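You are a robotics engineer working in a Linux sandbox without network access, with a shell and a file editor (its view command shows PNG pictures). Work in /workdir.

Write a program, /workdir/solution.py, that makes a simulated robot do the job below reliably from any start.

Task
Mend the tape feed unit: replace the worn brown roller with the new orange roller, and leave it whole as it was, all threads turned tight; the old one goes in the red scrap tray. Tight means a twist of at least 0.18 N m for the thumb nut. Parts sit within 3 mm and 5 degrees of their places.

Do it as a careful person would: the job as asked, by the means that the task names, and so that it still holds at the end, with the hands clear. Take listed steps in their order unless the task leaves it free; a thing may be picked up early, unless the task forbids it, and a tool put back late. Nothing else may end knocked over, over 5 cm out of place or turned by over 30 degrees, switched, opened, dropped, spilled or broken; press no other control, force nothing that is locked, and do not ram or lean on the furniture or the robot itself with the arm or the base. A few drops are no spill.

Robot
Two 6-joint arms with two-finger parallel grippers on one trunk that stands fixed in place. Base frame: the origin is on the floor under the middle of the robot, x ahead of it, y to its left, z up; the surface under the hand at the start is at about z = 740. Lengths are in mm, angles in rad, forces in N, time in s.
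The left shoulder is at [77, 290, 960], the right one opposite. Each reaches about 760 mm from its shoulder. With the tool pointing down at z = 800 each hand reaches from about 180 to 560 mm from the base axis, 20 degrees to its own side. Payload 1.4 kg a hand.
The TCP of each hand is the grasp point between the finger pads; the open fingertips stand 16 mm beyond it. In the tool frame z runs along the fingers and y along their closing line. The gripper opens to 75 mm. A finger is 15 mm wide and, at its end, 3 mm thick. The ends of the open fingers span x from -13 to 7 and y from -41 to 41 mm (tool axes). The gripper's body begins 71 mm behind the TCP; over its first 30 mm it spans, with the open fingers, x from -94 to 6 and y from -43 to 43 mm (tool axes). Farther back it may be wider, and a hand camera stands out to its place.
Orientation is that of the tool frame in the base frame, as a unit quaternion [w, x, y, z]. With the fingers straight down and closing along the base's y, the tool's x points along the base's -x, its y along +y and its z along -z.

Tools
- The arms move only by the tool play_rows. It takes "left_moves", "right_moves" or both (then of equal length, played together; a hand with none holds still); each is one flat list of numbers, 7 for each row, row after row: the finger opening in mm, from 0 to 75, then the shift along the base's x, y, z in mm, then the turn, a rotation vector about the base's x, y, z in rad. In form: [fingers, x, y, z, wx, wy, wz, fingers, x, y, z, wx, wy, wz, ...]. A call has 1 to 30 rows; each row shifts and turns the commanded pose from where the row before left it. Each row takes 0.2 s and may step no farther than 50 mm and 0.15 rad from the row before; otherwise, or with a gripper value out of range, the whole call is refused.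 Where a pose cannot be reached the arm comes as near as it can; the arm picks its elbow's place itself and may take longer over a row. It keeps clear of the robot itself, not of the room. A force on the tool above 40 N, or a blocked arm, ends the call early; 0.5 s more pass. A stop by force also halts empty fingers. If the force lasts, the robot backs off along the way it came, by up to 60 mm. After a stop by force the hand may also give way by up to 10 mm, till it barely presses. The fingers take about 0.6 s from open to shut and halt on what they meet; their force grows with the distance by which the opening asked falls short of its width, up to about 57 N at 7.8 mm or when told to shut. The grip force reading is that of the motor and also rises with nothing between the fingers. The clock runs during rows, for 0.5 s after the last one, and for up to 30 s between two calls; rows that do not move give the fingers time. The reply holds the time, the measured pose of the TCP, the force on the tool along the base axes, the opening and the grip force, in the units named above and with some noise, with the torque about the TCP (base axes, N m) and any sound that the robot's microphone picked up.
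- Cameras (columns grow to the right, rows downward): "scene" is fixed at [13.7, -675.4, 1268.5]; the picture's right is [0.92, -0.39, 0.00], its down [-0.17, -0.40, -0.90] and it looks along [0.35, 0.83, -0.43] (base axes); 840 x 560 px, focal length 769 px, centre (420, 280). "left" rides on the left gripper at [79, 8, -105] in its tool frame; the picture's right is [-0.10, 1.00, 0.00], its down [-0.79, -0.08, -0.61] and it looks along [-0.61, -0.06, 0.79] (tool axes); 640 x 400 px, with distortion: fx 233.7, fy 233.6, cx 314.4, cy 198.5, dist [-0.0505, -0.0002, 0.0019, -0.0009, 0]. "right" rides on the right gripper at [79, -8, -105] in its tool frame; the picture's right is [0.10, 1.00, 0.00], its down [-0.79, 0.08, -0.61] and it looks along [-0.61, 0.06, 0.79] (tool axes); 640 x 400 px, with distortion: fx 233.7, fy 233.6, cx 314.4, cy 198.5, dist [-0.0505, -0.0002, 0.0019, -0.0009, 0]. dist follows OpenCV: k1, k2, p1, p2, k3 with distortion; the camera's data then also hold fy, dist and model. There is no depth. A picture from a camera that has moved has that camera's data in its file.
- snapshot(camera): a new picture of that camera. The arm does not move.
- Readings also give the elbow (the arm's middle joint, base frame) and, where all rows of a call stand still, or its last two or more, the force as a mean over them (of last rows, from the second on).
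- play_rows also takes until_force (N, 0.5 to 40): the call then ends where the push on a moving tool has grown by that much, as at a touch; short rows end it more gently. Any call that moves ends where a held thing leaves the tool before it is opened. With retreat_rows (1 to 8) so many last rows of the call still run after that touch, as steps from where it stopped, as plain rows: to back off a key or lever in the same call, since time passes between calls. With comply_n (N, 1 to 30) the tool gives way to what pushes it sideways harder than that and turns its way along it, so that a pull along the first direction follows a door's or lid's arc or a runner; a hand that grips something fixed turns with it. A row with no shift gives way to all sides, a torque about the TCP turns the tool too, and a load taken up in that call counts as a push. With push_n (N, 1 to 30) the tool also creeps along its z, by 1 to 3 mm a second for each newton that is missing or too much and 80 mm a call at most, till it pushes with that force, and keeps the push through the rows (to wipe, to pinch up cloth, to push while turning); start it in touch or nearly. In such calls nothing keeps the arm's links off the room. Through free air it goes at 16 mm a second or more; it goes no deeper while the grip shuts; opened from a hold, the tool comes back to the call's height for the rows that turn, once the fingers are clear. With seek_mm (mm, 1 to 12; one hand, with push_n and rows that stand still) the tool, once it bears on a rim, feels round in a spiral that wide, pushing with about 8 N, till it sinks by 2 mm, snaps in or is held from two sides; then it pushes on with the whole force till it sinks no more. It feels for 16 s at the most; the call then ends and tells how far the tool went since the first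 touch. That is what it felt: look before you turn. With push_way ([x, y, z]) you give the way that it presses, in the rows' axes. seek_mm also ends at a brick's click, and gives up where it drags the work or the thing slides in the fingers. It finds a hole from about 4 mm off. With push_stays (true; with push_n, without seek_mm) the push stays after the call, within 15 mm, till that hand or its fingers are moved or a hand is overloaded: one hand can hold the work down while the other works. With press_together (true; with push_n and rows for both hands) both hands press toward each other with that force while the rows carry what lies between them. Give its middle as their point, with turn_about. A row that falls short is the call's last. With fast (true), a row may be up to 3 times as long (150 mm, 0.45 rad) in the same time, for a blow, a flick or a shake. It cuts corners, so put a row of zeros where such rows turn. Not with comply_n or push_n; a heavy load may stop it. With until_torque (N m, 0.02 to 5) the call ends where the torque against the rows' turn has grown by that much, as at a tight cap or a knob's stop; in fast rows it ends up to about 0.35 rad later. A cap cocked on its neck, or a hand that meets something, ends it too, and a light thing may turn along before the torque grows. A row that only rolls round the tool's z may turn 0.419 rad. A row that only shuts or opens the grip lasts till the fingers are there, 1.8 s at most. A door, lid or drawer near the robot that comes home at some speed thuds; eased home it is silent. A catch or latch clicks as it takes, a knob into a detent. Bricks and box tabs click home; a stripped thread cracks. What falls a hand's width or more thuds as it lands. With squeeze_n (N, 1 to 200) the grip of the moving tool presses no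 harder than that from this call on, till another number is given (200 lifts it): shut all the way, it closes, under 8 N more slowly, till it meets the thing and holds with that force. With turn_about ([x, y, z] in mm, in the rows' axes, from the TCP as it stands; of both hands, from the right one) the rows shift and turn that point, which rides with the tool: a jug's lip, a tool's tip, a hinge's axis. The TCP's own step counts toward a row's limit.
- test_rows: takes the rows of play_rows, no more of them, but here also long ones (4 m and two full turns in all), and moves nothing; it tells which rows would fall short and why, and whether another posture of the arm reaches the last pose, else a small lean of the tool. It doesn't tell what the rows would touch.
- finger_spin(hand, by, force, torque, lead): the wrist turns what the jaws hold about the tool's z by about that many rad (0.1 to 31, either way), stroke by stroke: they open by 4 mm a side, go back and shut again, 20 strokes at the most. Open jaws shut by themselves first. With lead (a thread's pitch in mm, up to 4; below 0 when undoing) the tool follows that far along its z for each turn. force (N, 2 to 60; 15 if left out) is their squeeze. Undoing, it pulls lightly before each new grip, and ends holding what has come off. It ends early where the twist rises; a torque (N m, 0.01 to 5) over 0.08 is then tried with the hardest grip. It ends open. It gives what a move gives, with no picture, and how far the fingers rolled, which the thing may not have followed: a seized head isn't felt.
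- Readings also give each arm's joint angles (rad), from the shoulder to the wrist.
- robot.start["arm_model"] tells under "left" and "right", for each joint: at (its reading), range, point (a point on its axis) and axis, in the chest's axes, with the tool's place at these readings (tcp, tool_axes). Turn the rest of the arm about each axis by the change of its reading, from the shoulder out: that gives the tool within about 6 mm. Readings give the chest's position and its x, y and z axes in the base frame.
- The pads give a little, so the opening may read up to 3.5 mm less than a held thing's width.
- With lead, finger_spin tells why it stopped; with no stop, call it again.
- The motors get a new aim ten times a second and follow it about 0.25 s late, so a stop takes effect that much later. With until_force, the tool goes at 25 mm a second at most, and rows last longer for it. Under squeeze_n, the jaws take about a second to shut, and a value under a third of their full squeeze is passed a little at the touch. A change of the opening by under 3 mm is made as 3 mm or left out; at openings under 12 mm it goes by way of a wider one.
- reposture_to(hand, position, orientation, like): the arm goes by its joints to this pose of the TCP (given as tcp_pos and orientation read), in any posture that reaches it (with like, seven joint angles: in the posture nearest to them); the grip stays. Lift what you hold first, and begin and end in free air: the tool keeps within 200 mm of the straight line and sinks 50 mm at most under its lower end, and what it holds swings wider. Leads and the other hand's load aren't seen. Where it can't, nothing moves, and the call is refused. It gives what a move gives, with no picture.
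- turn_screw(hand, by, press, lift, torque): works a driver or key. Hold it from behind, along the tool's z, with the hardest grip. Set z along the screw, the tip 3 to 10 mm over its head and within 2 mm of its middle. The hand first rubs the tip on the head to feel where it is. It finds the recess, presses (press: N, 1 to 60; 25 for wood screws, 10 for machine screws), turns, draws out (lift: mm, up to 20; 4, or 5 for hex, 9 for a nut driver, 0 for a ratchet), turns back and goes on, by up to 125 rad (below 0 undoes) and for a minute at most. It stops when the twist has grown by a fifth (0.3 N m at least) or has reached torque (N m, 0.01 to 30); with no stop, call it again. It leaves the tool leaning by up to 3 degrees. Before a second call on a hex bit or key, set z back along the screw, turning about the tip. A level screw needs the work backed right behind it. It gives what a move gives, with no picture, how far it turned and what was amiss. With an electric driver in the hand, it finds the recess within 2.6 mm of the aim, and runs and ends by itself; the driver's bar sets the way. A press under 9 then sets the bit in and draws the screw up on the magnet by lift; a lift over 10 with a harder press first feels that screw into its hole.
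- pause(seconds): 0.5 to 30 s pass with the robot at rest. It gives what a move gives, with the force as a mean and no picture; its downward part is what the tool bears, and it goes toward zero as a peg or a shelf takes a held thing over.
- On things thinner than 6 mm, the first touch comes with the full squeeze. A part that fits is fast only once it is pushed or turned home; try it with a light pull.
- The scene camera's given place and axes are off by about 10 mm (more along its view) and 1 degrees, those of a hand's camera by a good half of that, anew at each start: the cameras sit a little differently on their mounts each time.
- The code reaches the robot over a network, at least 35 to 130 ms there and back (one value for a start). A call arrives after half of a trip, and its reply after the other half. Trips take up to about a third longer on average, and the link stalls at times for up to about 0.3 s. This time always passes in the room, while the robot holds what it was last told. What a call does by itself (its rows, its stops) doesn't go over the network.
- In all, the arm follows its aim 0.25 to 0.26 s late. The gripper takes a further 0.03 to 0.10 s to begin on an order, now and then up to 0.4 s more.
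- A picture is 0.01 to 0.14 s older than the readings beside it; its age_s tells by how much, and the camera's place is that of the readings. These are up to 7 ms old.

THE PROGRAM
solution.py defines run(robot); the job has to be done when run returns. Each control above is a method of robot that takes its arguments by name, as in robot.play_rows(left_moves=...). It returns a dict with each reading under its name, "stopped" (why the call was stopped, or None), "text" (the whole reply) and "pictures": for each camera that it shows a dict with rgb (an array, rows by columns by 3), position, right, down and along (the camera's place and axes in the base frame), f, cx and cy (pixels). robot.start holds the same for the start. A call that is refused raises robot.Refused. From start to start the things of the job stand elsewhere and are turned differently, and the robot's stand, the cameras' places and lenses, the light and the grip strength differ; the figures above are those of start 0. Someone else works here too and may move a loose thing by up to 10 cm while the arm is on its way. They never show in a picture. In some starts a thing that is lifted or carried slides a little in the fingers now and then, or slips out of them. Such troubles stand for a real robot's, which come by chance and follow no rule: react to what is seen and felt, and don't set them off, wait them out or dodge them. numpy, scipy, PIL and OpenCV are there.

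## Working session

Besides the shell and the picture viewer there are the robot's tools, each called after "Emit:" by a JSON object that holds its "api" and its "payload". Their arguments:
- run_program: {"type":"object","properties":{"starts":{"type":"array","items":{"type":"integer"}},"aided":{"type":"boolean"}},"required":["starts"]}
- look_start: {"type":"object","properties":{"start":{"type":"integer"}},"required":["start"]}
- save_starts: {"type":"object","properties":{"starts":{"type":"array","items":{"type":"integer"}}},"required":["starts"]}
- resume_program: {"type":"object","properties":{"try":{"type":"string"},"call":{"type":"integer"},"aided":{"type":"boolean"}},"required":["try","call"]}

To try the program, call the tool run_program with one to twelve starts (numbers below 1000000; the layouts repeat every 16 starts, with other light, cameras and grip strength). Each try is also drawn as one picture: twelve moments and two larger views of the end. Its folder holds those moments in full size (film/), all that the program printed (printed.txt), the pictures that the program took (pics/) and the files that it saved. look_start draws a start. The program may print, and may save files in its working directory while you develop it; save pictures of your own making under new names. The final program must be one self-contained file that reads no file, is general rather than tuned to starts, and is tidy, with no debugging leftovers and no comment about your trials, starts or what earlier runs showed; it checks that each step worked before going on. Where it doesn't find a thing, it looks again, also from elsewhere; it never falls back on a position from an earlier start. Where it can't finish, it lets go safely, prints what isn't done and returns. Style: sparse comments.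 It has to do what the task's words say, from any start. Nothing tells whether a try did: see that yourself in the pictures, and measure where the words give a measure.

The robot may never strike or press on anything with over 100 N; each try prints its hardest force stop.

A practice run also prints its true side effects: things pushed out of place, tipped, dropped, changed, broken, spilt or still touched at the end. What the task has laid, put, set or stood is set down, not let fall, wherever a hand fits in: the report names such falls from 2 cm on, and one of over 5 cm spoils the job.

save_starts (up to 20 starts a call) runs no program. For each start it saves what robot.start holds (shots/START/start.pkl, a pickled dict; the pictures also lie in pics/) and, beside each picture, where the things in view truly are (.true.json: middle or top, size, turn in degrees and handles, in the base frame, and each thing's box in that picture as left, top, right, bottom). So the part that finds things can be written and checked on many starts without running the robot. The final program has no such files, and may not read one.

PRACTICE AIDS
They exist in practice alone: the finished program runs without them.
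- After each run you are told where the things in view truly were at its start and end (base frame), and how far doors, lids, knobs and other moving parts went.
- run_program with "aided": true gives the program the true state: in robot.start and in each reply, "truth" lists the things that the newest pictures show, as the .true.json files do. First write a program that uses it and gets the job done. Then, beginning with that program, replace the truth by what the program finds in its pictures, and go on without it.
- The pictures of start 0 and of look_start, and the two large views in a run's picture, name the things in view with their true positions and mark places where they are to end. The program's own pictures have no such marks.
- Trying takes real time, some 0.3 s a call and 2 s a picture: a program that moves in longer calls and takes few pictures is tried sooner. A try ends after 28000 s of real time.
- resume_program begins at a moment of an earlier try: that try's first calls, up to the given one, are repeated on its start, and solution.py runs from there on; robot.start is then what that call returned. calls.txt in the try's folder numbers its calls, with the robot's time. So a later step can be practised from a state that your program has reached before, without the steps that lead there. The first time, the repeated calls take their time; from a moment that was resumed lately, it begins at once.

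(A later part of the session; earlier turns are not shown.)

```bash
cd /workdir; ls; ls dev | head -100; wc -l dev/main.py; cmp dev/main.py dev/main_044.py && echo same; cat solution.py; ls runs | tail -20
```

```text
cache
dev
pics
runs
shots
solution.py
start0
view
S3.pkl
S3b.pkl
__pycache__
ba_fing.py
ba_unit.py
ba_unit2.py
cache.py
cache2.py
core.py
cv.py
drops.py
errm.py
exp.py
fing.pkl
harness.py
kin.py
kin2.py
lib.py
main.py
main_018.py
main_019.py
main_020b.py
main_023b.py
main_025.py
main_026.py
main_034.py
main_041.py
main_042.py
main_043.py
main_044.py
mont.py
moved.py
new.py
pm.py
probe_loose.py
raw.py
shapes.py
show.py
t1.py
t10.py
t11.py
t12.py
t13.py
t14.py
t2.py
t20.py
t21.py
t22.py
t23.py
t24.py
t25.py
t26.py
t27.py
t3.py
t30.py
t31.py
t32.py
t33.py
t34.py
t35.py
t36.py
t37.py
t38.py
t39.py
t4.py
t40.py
t41.py
t42.py
t43.py
t44.py
t45.py
t46.py
t47.py
t48.py
t49.py
t5.py
t50.py
t51.py
t52.py
t53.py
t54.py
t55.py
t56.py
t57.py
t58.py
t59.py
t6.py
t60.py
t61.py
t62.py
t63.py
t64.py
t65.py
t66.py
t7.py
t8.py
t9.py
trk.py
vis0.py
vis1.py
1613 dev/main.py
same
import sys; sys.path.insert(0,'/workdir/dev')
import harness
def run(robot): harness.go(robot)
045_start173
045_start174
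045_start175
045_start176
045_start177
045_start178
045_start179
045_start180
046_start181
046_start182
046_start183
046_start184
046_start185
046_start186
046_start187
046_start188
046_start189
046_start190
046_start191
046_start192
```

```bash
cd /workdir; sed -n 1,560p dev/main.py
```

```text
"""Mends the tape feed unit: nuts off, bridge off, rollers swapped, bridge on, nuts tight.

Lengths are in mm, angles in rad. Poses are 4 x 4 matrices. Things are found by fitting their outlines
to the hand cameras' pictures; the unit also serves as the landmark that corrects the arms' readings.
"""
from itertools import permutations, product

import cv2
import numpy as np
from scipy.ndimage import distance_transform_edt, gaussian_filter1d
from scipy.spatial.transform import Rotation

UP = np.array([0.0, 0.0, 1.0])
TABLE = 740.0
PLATE = TABLE + 40
TRAVEL, CLOSE = PLATE + 85, 28.0
STUD, STUD_TOP, AXLE, AXLE_TOP = 62.0, 47.0, 16.5, 37.0
BRIDGE_SEAT, NUT_SEAT, THREAD_START, PITCH = 30.0, 38.0, 44.0, 1.0

LEAN = np.radians(-15)
PAD, TIP = np.array([-1.0, 0.0, 11.0]), 17.0
WRIST = np.array([-44.0, 0.0, -130.0])
FINGER = np.array([(6.1, 21.95, -45.8), (6.1, 14.2, -27.4), (5.9, 7.45, -10.5), (5.75, 2.65, 16.8),
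                   (5.05, 0.15, 16.9), (-5.25, 0.05, 16.5), (-18.0, 0.05, 2.2), (-49.7, 2.15, -33.1)])
FINGER_GREY = (0.99, 1.0, 0.95)
ARROW = [(-22.05, -2.35), (-22.05, 2.35), (-34.9, 2.35), (-34.9, 5.9), (-46.1, 0), (-34.9, -5.9), (-34.9, -2.35)]
BLOOM = {'white': 0.55, 'pale': 0.3}
CELL = 2.5


class Setback(Exception):
    """A step did not work, but may when tried again."""


class Impasse(Exception):
    """The job cannot be finished."""


# Geometry

def turn(w):
    return Rotation.from_rotvec(w).as_matrix()


def rotvec(R):
    return Rotation.from_matrix(R).as_rotvec()


def pose(p=(0, 0, 0), R=np.eye(3)):
    T = np.eye(4)
    T[:3, :3], T[:3, 3] = R, p
    return T


def upright(p, yaw=0.0):
    return pose(p, turn(yaw * UP))


def inv(T):
    return pose(-T[:3, :3].T @ T[:3, 3], T[:3, :3].T)


def apply(T, X):
    return np.asarray(X) @ T[:3, :3].T + T[:3, 3]


def raised(T, dz):
    return pose(dz * UP) @ T


def yaw_of(T):
    return np.arctan2(-T[0, 1], T[1, 1])


def level(T):
    return upright(T[:3, 3], yaw_of(T))


def wrap(angle):
    return (angle + np.pi) % (2 * np.pi) - np.pi


def apart(A, B):
    return np.linalg.norm(A[:2, 3] - B[:2, 3])


def angle(A, B):
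    return np.linalg.norm(rotvec(A[:3, :3] @ B[:3, :3].T))


def grid(*axes):
    return np.stack(np.meshgrid(*axes, indexing='ij'), -1).reshape(-1, len(axes))


def hand_pose(point, yaw, lean=LEAN):
    """The tool pointing down with its pads at the point."""
    R = turn(yaw * UP) @ np.diag([-1.0, 1, -1]) @ turn([0, lean, 0])
    return pose(point - R @ PAD, R)


def aloft(T):
    """The tool's pose, raised so that it clears the unit."""
    return raised(T, max(TRAVEL - apply(T, PAD)[2], 0))


def tool_pose(part, grasp, T, yaw):
    """Where the tool is when it holds the part at T, turned as near to the yaw as the part's symmetry allows."""
    spin, middle = wrap(yaw - yaw_of(T @ inv(grasp))), apply(T, part.middle)
    return upright(middle, spin if part.round else np.pi * round(spin / np.pi)) @ pose(-middle) @ T @ inv(grasp)


def box_gap(X, box):
    T, low, high = box
    Y = apply(inv(T), X)
    d = np.maximum(low - Y, Y - high)
    return np.linalg.norm(np.maximum(d, 0), axis=-1) + np.minimum(d.max(-1), 0)


def behind(eye, X, low, high):
    d = X - eye + 1e-9
    a, b = (low - eye) / d, (high - eye) / d
    return np.maximum(np.minimum(a, b).max(1), 0) < np.minimum(np.maximum(a, b).min(1), 0.999)


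def between(box, eye, X):
    T, low, high = box
    return behind(apply(inv(T), eye), apply(inv(T), X), low, high)


CELLS = np.stack(np.meshgrid(np.arange(110, 680, CELL), np.arange(-620, 620, CELL), indexing='ij'), -1)


def cell_value(field, X):
    i = np.round((X[..., :2] - CELLS[0, 0]) / CELL).astype(int)
    i = np.clip(i, 0, np.array(field.shape) - 1)
    return field[i[..., 0], i[..., 1]]


# Outlines: for an eye in the thing's frame, a list of (colour layer, points, directions)

def line(a, b, n, margin=None):
    a, b = np.array(a, float), np.array(b, float)
    margin = 0.5 / n if margin is None else margin
    return a + np.linspace(margin, 1 - margin, n)[:, None] * (b - a), np.tile((b - a) / np.linalg.norm(b - a), (n, 1))


def join(pieces):
    return np.vstack([p[0] for p in pieces]), np.vstack([p[1] for p in pieces])


def circle(r, z, at=(0, 0), n=24, sense=1):
    a = np.arange(n) * 2 * np.pi / n
    u = np.c_[np.cos(a), np.sin(a)]
    return np.c_[at + r * u, np.full(n, z)], sense * np.c_[-u[:, 1], u[:, 0], 0 * a]


def drum(eye, r, z0, z1, n=60):
    X, D = circle(r, 0, n=n)
    facing = ((eye - X) * X)[:, :2].sum(1) > 0
    pieces = [(X[facing != seen] + z * UP, D[facing != seen] * (sense if seen else -sense))
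              for z, seen, sense in ((z1, eye[2] > z1, 1), (z0, eye[2] < z0, -1))]
    count = int(np.ceil(n * (z1 - z0) / (2 * np.pi * r) * np.linalg.norm(eye[:2]) / np.linalg.norm(eye)))
    for i in np.flatnonzero(facing != np.roll(facing, 1)):
        top, bottom = X[i] + z1 * UP, X[i] + z0 * UP
        pieces.append(line(top, bottom, count) if facing[i] else line(bottom, top, count))
    return join(pieces)


def clear_of(eye, piece, r, z0, z1):
    """The points that show neither before nor behind the drum."""
    X, D = piece
    ray = (X - eye) / np.linalg.norm(X - eye, axis=1)[:, None]
    P = X[:, None] + np.arange(-25, 25.1, 0.5)[:, None] * ray[:, None]
    keep = ~((np.hypot(P[..., 0], P[..., 1]) < r) & (P[..., 2] > z0) & (P[..., 2] < z1)).any(1)
    return X[keep], D[keep]


def face(eye, r, height, n, sense=1):
    """A circle on that end of a round part which shows, if one shows well enough."""
    rise = (eye[2] - height / 2) / np.linalg.norm(eye)
    X, D = circle(r, height * (rise > 0), n=n, sense=sense * np.sign(rise))
    return (X, D) if abs(rise) > 0.45 else (X[:0], D[:0])


def block(eye, a, b, z0, z1, n=30, margin=0.05):
    c = [(a, -b), (a, b), (-a, b), (-a, -b)]
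    z = np.where([eye[0] > a, eye[1] > b, eye[0] < -a, eye[1] < -b], z0, z1)
    return join([line((*c[i], z[i]), (*c[(i + 1) % 4], z[i]), n, margin) for i in range(4)])


def fingers_outline(opening):
    counts = [8, 8, 8, 2, 4, 10, 10]
    X, D = join([line(FINGER[i], FINGER[i + 1], n, 0.3 if n == 2 else None) for i, n in enumerate(counts)])
    X[:, 1] += opening / 2
    return lambda eye: [('dark', np.vstack([X, X * [1, -1, 1]]), np.vstack([D, D * [-1, 1, -1]]))]


# Things

class Thing:
    """Its frame lies in the middle of its underside, with y along its length."""
    tilts, profile, tints = (0,), None, None

    def __init__(self, name):
        self.name, self.round, self.middle = name, self.width == self.length, self.height / 2 * UP
        self.hull = np.vstack([circle(r, z)[0] for r, z in self.profile]) if self.round else self.corners()
        self.pose, self.seat, self.entry = None, None, None
        self.mounted = self.lost = self.missed = False

    def loose_outlines(self):
        return [self.outline]

    def box(self):
        half = np.array([self.width, self.length, 0]) / 2
        return self.pose, -half, half + self.height * UP

    def corners(self):
        return grid([-self.width / 2, self.width / 2], [-self.length / 2, self.length / 2], [0, self.height])

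    def footing(self):
        """The point under its middle that is as low as its lowest."""
        return np.r_[apply(self.pose, self.middle)[:2], apply(self.pose, self.hull)[:, 2].min()]

    def stands(self):
        return self.pose[2, 2] > 0.998

    def resting(self, R):
        """Its pose, turned by R, on a footing at the origin."""
        return pose((*-(R @ self.middle)[:2], -(self.hull @ R[2]).min()), R)

    def ways_to_rest(self):
        return [self.resting(turn(yaw * UP) @ turn([0, np.radians(tilt), 0]))
                for tilt in self.tilts for yaw in (np.arange(12) * np.pi / 6 if tilt % 180 else [0])]

    def has_tint(self, view, T):
        low, high = self.tints
        tint = view.tint(T, circle(*self.tint_ring)[0])
        return np.all((tint > low) & (tint < high))

    def stamp(self, yaw, margin):
        reach = np.ceil((np.hypot(self.width, self.length) / 2 + 15) / CELL)
        axis = np.arange(-reach, reach + 1) * CELL
        X = grid(axis, axis, [0]) @ turn(yaw * UP)
        if self.round:
            inside = np.linalg.norm(X, axis=1) < self.width / 2 + margin
        else:
            inside = (abs(X[:, 0]) < self.width / 2 + margin) & (abs(X[:, 1]) < self.length / 2 + margin)
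        return inside.reshape(len(axis), -1).astype(np.float32)


class Unit(Thing):
    """Its frame lies on top of the plate, and the red arrow points along -x."""
    width, length, height, layer = 100, 170, 0, 'white'

    def outline(self, eye):
        arrow = join([line((*ARROW[i], 0), (*ARROW[(i + 1) % 7], 0), n, 0.25 if n > 1 else 0.5)
                      for i, n in enumerate([1, 4, 1, 4, 4, 1, 4])])
        X, D = block(eye, 44, 84.65, -40, -40)
        keep = (abs(X[:, 1]) > 62) & (abs(X[:, 0]) > 14)
        feet = [(X[keep], D[keep])]
        for y in (-96.85, 96.85):
            X, D = block(eye - [0, y, 0], 12.05, 10, -40, -36.4, 6)
            X[:, 1] += y
            keep = (abs(X[:, 1]) > 87) & ~behind(eye, X, (-47, -84, -40), (47, 84, 0))
            feet.append((X[keep], D[keep]))
        X, D = join(feet)
        keep = ~behind(eye, X, (-52, -87, -7), (52, 87, 1))
        screws = [circle(1.55, 2.3, at, 6) for at in grid([-35.95, 35.95], [-72.9, 72.9])]
        pieces = dict(white=block(eye, 50.1, 84.85, -6, 0), red=arrow, dark=join(screws + [(X[keep], D[keep])]))
        fittings = [((-15, -77, 29), (15, 77, 40)), ((-17, -33, 0), (17, 33, 30))]
        for y in (-STUD, STUD):
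            fittings += [((-14, y - 14, 38), (14, y + 14, 60)), ((-8, y - 8, 0), (8, y + 8, 30))]
        outline = []
        for layer, (X, D) in pieces.items():
            shown = ~np.any([behind(eye, X, *box) for box in fittings], 0)
            outline.append((layer, X[shown], D[shown]))
        return outline


class Tray(Thing):
    width, length, height, layer = 110, 130, 35, 'red'
    tints, tint_ring = [(0.3, -0.15), (1.5, 0.17)], (42, 5)

    def outline(self, eye):
        return [('red', *block(eye, 55, 65, 35, 35, 15, 0.15))]


class Part(Thing):
    """A thing that is handled. A grasp is its pose in the tool's frame."""
    reversible, leans, offsets = True, np.radians([-45, -30, -15, 0, 15, 35]), [(0, 0)]
    aims = (0, -1.5, 1.5, 0, -3, 3)

    def __init__(self, name, tints=None):
        super().__init__(name)
        self.tints, self.opening = tints or self.tints, self.width + 15
        self.grasp = inv(hand_pose(self.grip * UP, np.pi / 2))

    def on_edge(self):
        return not self.round and self.pose[2, 2] < 0.5

    def span(self, grasp):
        return self.height if abs(grasp[1, 2]) > 0.8 else self.width

    def upright_lean(self, grasp):
        """The lean of the hand that would stand it up."""
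        axis = -grasp[:3, 2] if self.reversible and grasp[2, 2] > 0 else grasp[:3, 2]
        return None if abs(axis[1]) > 0.6 else np.arctan2(axis[0], -axis[2])

    def grip_pose(self, yaw, lean, along=0.0, across=0.0):
        """The tool's pose for a grip, at the nearest yaw that suits the way it lies."""
        if not self.round:
            side = np.copysign(1, wrap(yaw - yaw_of(self.pose)))
            return self.pose @ hand_pose(np.array([side * across, side * along, self.grip]), side * np.pi / 2, lean)
        if self.stands():
            return hand_pose(apply(self.pose, self.grip * UP), yaw, lean)
        if self.pose[2, 2] > -0.99:
            yaw += wrap(4 * (np.arctan2(self.pose[1, 2], self.pose[0, 2]) - yaw)) / 4
        return hand_pose(np.maximum(apply(self.pose, self.middle), self.footing() + 11 * UP), yaw, lean)


class Bridge(Part):
    width, length, height, layer, grip, squeeze = 26, 150, 8, 'white', 6, 40
    tints, tint_ring = [(-0.3, -0.25), (0.35, 0.32)], (10, 8)
    leans, offsets = np.radians([-25, -15, 0]), grid([0, -25, 25, -38, 38, -48, 48, -58, 58], [0, -4, 4])

    def outline(self, eye):
        X, D = circle(12.6, 8, n=36)
        X[:, 1] += 61.7 * np.sign(X[:, 1].round(6))
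        sides = [line((12.6, -STUD, 8), (12.6, STUD, 8), 25), line((-12.6, STUD, 8), (-12.6, -STUD, 8), 25)]
        return [('pale', *join([(X, D), *sides, self.holes(eye)[0][1:]]))]

    def holes(self, eye):
        holes = [circle(r, 8, (0, side * y), 12, -1) for r, y in ((3.65, STUD), (4.5, AXLE)) for side in (-1, 1)]
        return [('pale', *join(holes))]


class BridgeOnEdge(Thing):
    width, length, height, layer = 8, 140, 26, 'white'

    def outline(self, eye):
        return [('pale', *join([line((x, -15 * x, 26), (x, 15 * x, 26), 25) for x in (-4, 4)]))]


class Roller(Part):
    width, length, height, layer, grip, squeeze = 31, 31, 22, 'tawny', 11, 30
    tilts, profile, tint_ring = (0, 90), [(15.75, 0), (15.75, 22)], (12, 20)

    def outline(self, eye, layer='warm'):
        return [(layer, *join([drum(eye, 15.75, 1.5, 20.6), face(eye, 8, 22, 24, -1)]))]

    def loose_outlines(self):
        return [self.outline, lambda eye: self.outline(eye, 'tawny')]


class Nut(Part):
    width, length, height, layer, grip, squeeze = 25, 25, 16, 'brass', 12.5, 40
    tilts, profile, reversible = (0, 45, 90, 180), [(7, 0), (12.5, 5.4), (12.5, 16)], False
    tints, tint_ring = [(-0.8, 0.12), (0.6, 3)], (11, 7)
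    aims = (-1.3, -3, 0, -4.5, -2, 1.5)  # against the white bridge it looks smaller, hence farther, than it is

    def outline(self, eye):
        return [('yellow', *drum(eye, 12.45, 5.4, 15.8)), ('dark', *face(eye, 3.2, 16, 16))]

    def whole_outline(self, eye):
        """On the table the nut mirrors the green, and stands out only by its lack of blue."""
        head, collar = (12.55, 5.4, 15.8), (7, 0, 5.4)
        shape = join([clear_of(eye, drum(eye, *head), *collar), clear_of(eye, drum(eye, *collar, 36), *head)])
        return [('brass', *shape), ('dark', *face(eye, 3.1, 16, 32))]

    def loose_outlines(self):
        return [self.whole_outline]


# Vision

class Fit:
    """Seen is the share of the outline that shows, match the share of that on an edge, main that of its first layer."""

    def __init__(self, pose, match=0.0, main=0.0, seen=0.0, strain=0.0):
        self.pose, self.match, self.main, self.seen, self.merit = pose, match, main, seen, match - 0.01 * strain


class View:
    """One picture. Poses are in the camera's frame, except where place (the camera's own pose) is used."""

    def __init__(self, picture, gains=(1, 1, 1)):
        self.picture, self.place = picture, None
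        self.sighted = self.load_seen = False
        r, g, b = np.moveaxis(picture['rgb'].astype(np.float32), 2, 0)
        self.layers = dict(white=0.7 * r + 0.3 * b, pale=2 * r - 1.2 * g, dark=-(r + 2 * g + b) / 4, red=r - g,
                           warm=r - b, yellow=(r + g) / 2 - b,
                           brass=150 * (np.maximum(r, g) - b) / (np.maximum(r, g) + 15))
        self.rgb = np.minimum(picture['rgb'] * gains, 255 * min(gains)).astype(np.float32)
        r, g, b = np.moveaxis(self.rgb, 2, 0)
        self.layers['tawny'] = 60 * np.arcsinh(np.minimum(r - g, 2.5 * (g - b) - 0.6 * (r - g)) / 40)
        self.hidden = np.zeros(r.shape, np.uint8)

    def project(self, X):
        p = self.picture
        x, y = np.moveaxis(np.clip(X[..., :2] / np.maximum(X[..., 2:], 1e-3), -4, 4), -1, 0)
        k1, k2, p1, p2, k3 = p.get('dist', np.zeros(5))
        r2 = np.minimum(x * x + y * y, 4.2)
        k = 1 + r2 * (k1 + r2 * (k2 + r2 * k3))
        return np.stack([p['f'] * (x * k + 2 * p1 * x * y + p2 * (r2 + 2 * x * x)) + p['cx'],
                         p.get('fy', p['f']) * (y * k + p1 * (r2 + 2 * y * y) + 2 * p2 * x * y) + p['cy']], -1)

    def cover(self, mask, X, hull=True):
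        u = np.round(self.project(X)).astype(np.int32)
        u = cv2.convexHull(u) if hull else u
        cv2.fillPoly(mask, [u], 1)
        cv2.polylines(mask, [u], True, 1, 5)
        return mask

    def hide_hand(self, tool, opening):
        finger = np.vstack([(7, 31, -72), (7, 31, -57), (6.5, 27, -53), FINGER, (-85, 0, -60), (-40, 0, -72)])
        for side in (1, -1):
            self.cover(self.hidden, apply(tool, (finger + [0, opening / 2, 0]) * [1, side, 1]), hull=False)
        half = max(opening / 2 + 31, 47)
        self.cover(self.hidden, apply(tool, grid([7], [-half, half], [-57, -110])))

    @staticmethod
    def pixel(image, u):
        i = np.clip(np.round(u).astype(int), 0, [image.shape[1] - 1, image.shape[0] - 1])
        return image[i[..., 1], i[..., 0]]

    def shown(self, u, mask):
        return (u > 4).all(-1) & (u < np.array(mask.shape[::-1]) - 5).all(-1) & (self.pixel(mask, u) == 0)

    def normals(self, T, X, D):
        u = self.project(apply(T, X))
        t = self.project(apply(T, X + 0.2 * D)) - u
        t /= np.linalg.norm(t, axis=1)[:, None] + 1e-9
        return u, np.c_[-t[:, 1], t[:, 0]]

    def edges(self, layer, u, n, reach):
        """The steepest fall of the layer along each normal."""
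        d = np.arange(-reach - 2, reach + 2.01, 0.25)
        P, t = u[:, None] + d[:, None] * n[:, None], np.c_[n[:, 1], -n[:, 0]][:, None]
        profile = sum(cv2.remap(self.layers[layer], (P + k * t).astype(np.float32), None, cv2.INTER_LINEAR,
                                borderMode=cv2.BORDER_REPLICATE) for k in (-1, 0, 1)) / 3
        fall, d = -4 * gaussian_filter1d(profile, 2.5, axis=1, order=1)[:, 7:-7], d[7:-7]
        peak = (fall[:, 1:-1] >= fall[:, :-2]) & (fall[:, 1:-1] > fall[:, 2:])
        merit = np.where(peak, (fall * np.exp(-0.5 * (d / reach) ** 2))[:, 1:-1], -1)
        i = merit.argmax(1) + 1
        a, b, c = (fall[np.arange(len(u)), i + k] for k in (-1, 0, 1))
        offset = d[i] + 0.125 * np.clip((a - c) / np.minimum(a - 2 * b + c, -1e-6), -1, 1) + BLOOM.get(layer, 0)
        return u + offset[:, None] * n, (merit.max(1) > 0) & (b > 5)

    def best_shift(self, outline, T, shifts, mask):
        score = np.zeros(len(shifts))
        for layer, X, D in outline(inv(T)[:3, 3]):
            slope = np.stack(np.gradient(cv2.GaussianBlur(self.layers[layer], (0, 0), 2))[::-1], -1)
            u = self.project(apply(T, X) + shifts[:, None])
            fall = -(self.pixel(slope, u) * self.normals(T, X, D)[1]).sum(-1)
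            score += (np.clip(fall, -4, 8) * self.shown(u, mask)).sum(1)
        return shifts[score.argmax()]

    def fit(self, outline, A, B, spread, shifts=None, reaches=(5, 3, 2, 2), mask=None, swell=0.2, within=0.8):
        """Fits A @ step @ B to the picture. Spread is the expected size of the step; shifts are tried first."""
        mask = self.hidden if mask is None else mask
        spread, x = np.r_[spread, swell], np.zeros(7)
        if shifts is not None:
            x[:3] = self.best_shift(outline, A @ B, shifts @ A[:3, :3].T, mask) @ A[:3, :3] / spread[:3]

        def place(x):
            return A @ pose(x[:3] * spread[:3], turn(x[3:6] * spread[3:6])) @ B

        def miss(x):
            return ((self.project(apply(place(x), X)) - edge) * normal).sum(1) + first * x[6] * swell

        for reach in reaches:
            T, found, shown = place(x), [], []
            for k, (layer, X, D) in enumerate(piece for piece in outline(inv(T)[:3, 3]) if len(piece[1])):
                u, normal = self.normals(T, X, D)
                edge, ok = self.edges(layer, u, normal, reach)
                shown.append(self.shown(u, mask))
                ok &= shown[-1]
                found.append((X[ok], edge[ok], normal[ok], np.full(ok.sum(), k == 0)))
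            X, edge, normal, first = (np.concatenate(column) for column in zip(*found))
            if len(X) < 12:
                return Fit(T)
            for _ in range(4):
                r = miss(x)
                J = np.array([(miss(x + 1e-3 * d) - r) * 1e3 for d in np.eye(7)]).T
                w = min(6, 16 / reach) / (1 + (5 * r / reach) ** 2)
                x = x - np.linalg.solve(J.T @ (w[:, None] * J) + np.eye(7), J.T @ (w * r) + x)
        hit, all_shown = abs(miss(x)) < within, np.concatenate(shown)
        return Fit(place(x), hit.sum() / all_shown.sum(), hit[first].sum() / max(shown[0].sum(), 1), all_shown.mean(),
                   x[:6] @ x[:6] + min(x[6] ** 2, 4))

    def from_above(self, z, mask):
        """The picture laid onto the cells at height z: pixels, and which of them show."""
        u = self.project(apply(inv(self.place), np.dstack([CELLS, np.full(CELLS.shape[:2], z)])))
        return u, self.shown(u, mask)

    def dark_spots(self):
        """For each pixel, how much darker it is than all of a ring round it."""
        depths = []
        for r in (4, 6, 9, 13):
            image = cv2.GaussianBlur(self.layers['pale'], (0, 0), r / 4)
            ring = cv2.circle(np.zeros((2 * r + 1, 2 * r + 1), np.uint8), (r, r), r, 1)
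            depths.append(cv2.erode(image, ring) - image)
        return cv2.GaussianBlur(np.maximum(np.max(depths, 0), 0), (0, 0), 1) * (self.hidden == 0)

    def rows_of_holes(self, near, count=4):
        """Poses of the bridge's top for which three dark spots in a line, or better four, would be its holes."""
        depth, p = self.dark_spots(), self.picture
        rows, columns = np.nonzero((depth == cv2.dilate(depth, np.ones((7, 7)))) & (depth > 8))
        u = np.c_[columns, rows][np.argsort(-depth[rows, columns])[:40]].astype(float)
        if len(u) < 3:
            return []
        lens = np.array([[p['f'], 0, p['cx']], [0, p.get('fy', p['f']), p['cy']], [0, 0, 1]])
        rays = np.c_[cv2.undistortPoints(u[:, None], lens, np.array(p.get('dist', np.zeros(5))))[:, 0], np.ones(len(u))]
        trios = np.array(list(permutations(range(len(u)), 3)))
        a, b, c = rays[trios].swapaxes(0, 1)
        normal = np.cross(a, c)
        outer = a * (np.cross(b, c) * normal).sum(1, keepdims=True) / (2 * AXLE)
        inner = c * (np.cross(a, b) * normal).sum(1, keepdims=True) / (STUD - AXLE)
        span = np.linalg.norm(inner - outer, axis=1, keepdims=True) + 1e-12
        along = (inner - outer) / span
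        middle = inner * (STUD + AXLE) / span - AXLE * along
        score = self.pixel(depth, u)[trios].min(1)
        score += self.pixel(cv2.dilate(depth, np.ones((7, 7))), self.project(middle + STUD * along))
        middle, along = apply(self.place, middle), along @ self.place[:3, :3].T
        fair = (abs((b * normal).sum(1)) * p['f'] < 2.5 * np.linalg.norm(normal, axis=1)) & (abs(along[:, 2]) < 0.6)
        fair &= (outer[:, 2] > 0) & (inner[:, 2] > 0) & (abs(middle[:, 2] - PLATE - 15) < 65)
        fair &= np.linalg.norm(middle[:, :2] - near[:2, 3], axis=1) < 240  # the leaflet shows a bridge too
        return [pose(middle[i], turn(np.arctan2(-along[i, 0], along[i, 1]) * UP) @ turn([np.arcsin(along[i, 2]), 0, 0]))
                for i in np.flatnonzero(fair)[np.argsort(-score[fair])[:count]]]

    def green(self, u):
        r, g, b = np.moveaxis(self.pixel(cv2.GaussianBlur(self.rgb, (0, 0), 1.5), u), -1, 0)
        return (g - r > 0.12 * g + 3) & (g > b)

    def tint(self, T, X):
        """Redness and yellowness at those of the points that show."""
        u = self.project(apply(T, X))
        u = u[self.shown(u, self.hidden)]
        if len(u) < len(X) / 3:
            return np.full(2, np.nan)
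        r, g, b = np.median(self.pixel(self.rgb, u), 0)
        return np.array([r - g, g - b]) / np.clip(r, 30, 190)

    def blobs(self, thing, z, mask, on_green, count=6):
        """Poses at height z where a patch of the thing's size stands out in the thing's colour."""
        u, shown = self.from_above(z, mask)
        shown = shown.astype(np.float32)
        image, green = self.pixel(self.layers[thing.layer], u) * shown, self.green(u) * shown
        yaws = [0.0] if thing.round else np.radians(np.arange(-90, 90, 7.5))
        scores = []
        for yaw in yaws:
            core, rim = thing.stamp(yaw, 0), thing.stamp(yaw, 14) - thing.stamp(yaw, 3)
            in_core, core_shown = (cv2.filter2D(a, -1, core / core.sum()) for a in (image, shown))
            in_rim, rim_green, rim_shown = (cv2.filter2D(a, -1, rim / rim.sum()) for a in (image, green, shown))
            fair = (core_shown > 0.45) & (rim_shown > 0.3) & (rim_green >= on_green * rim_shown)
            scores.append(fair * (in_core / (core_shown + 0.05) - in_rim / (rim_shown + 0.05)))
        score, best = np.max(scores, 0), np.argmax(scores, 0)
        for _ in range(count):
            i = np.unravel_index(score.argmax(), score.shape)
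            if score[i] < 15:
```

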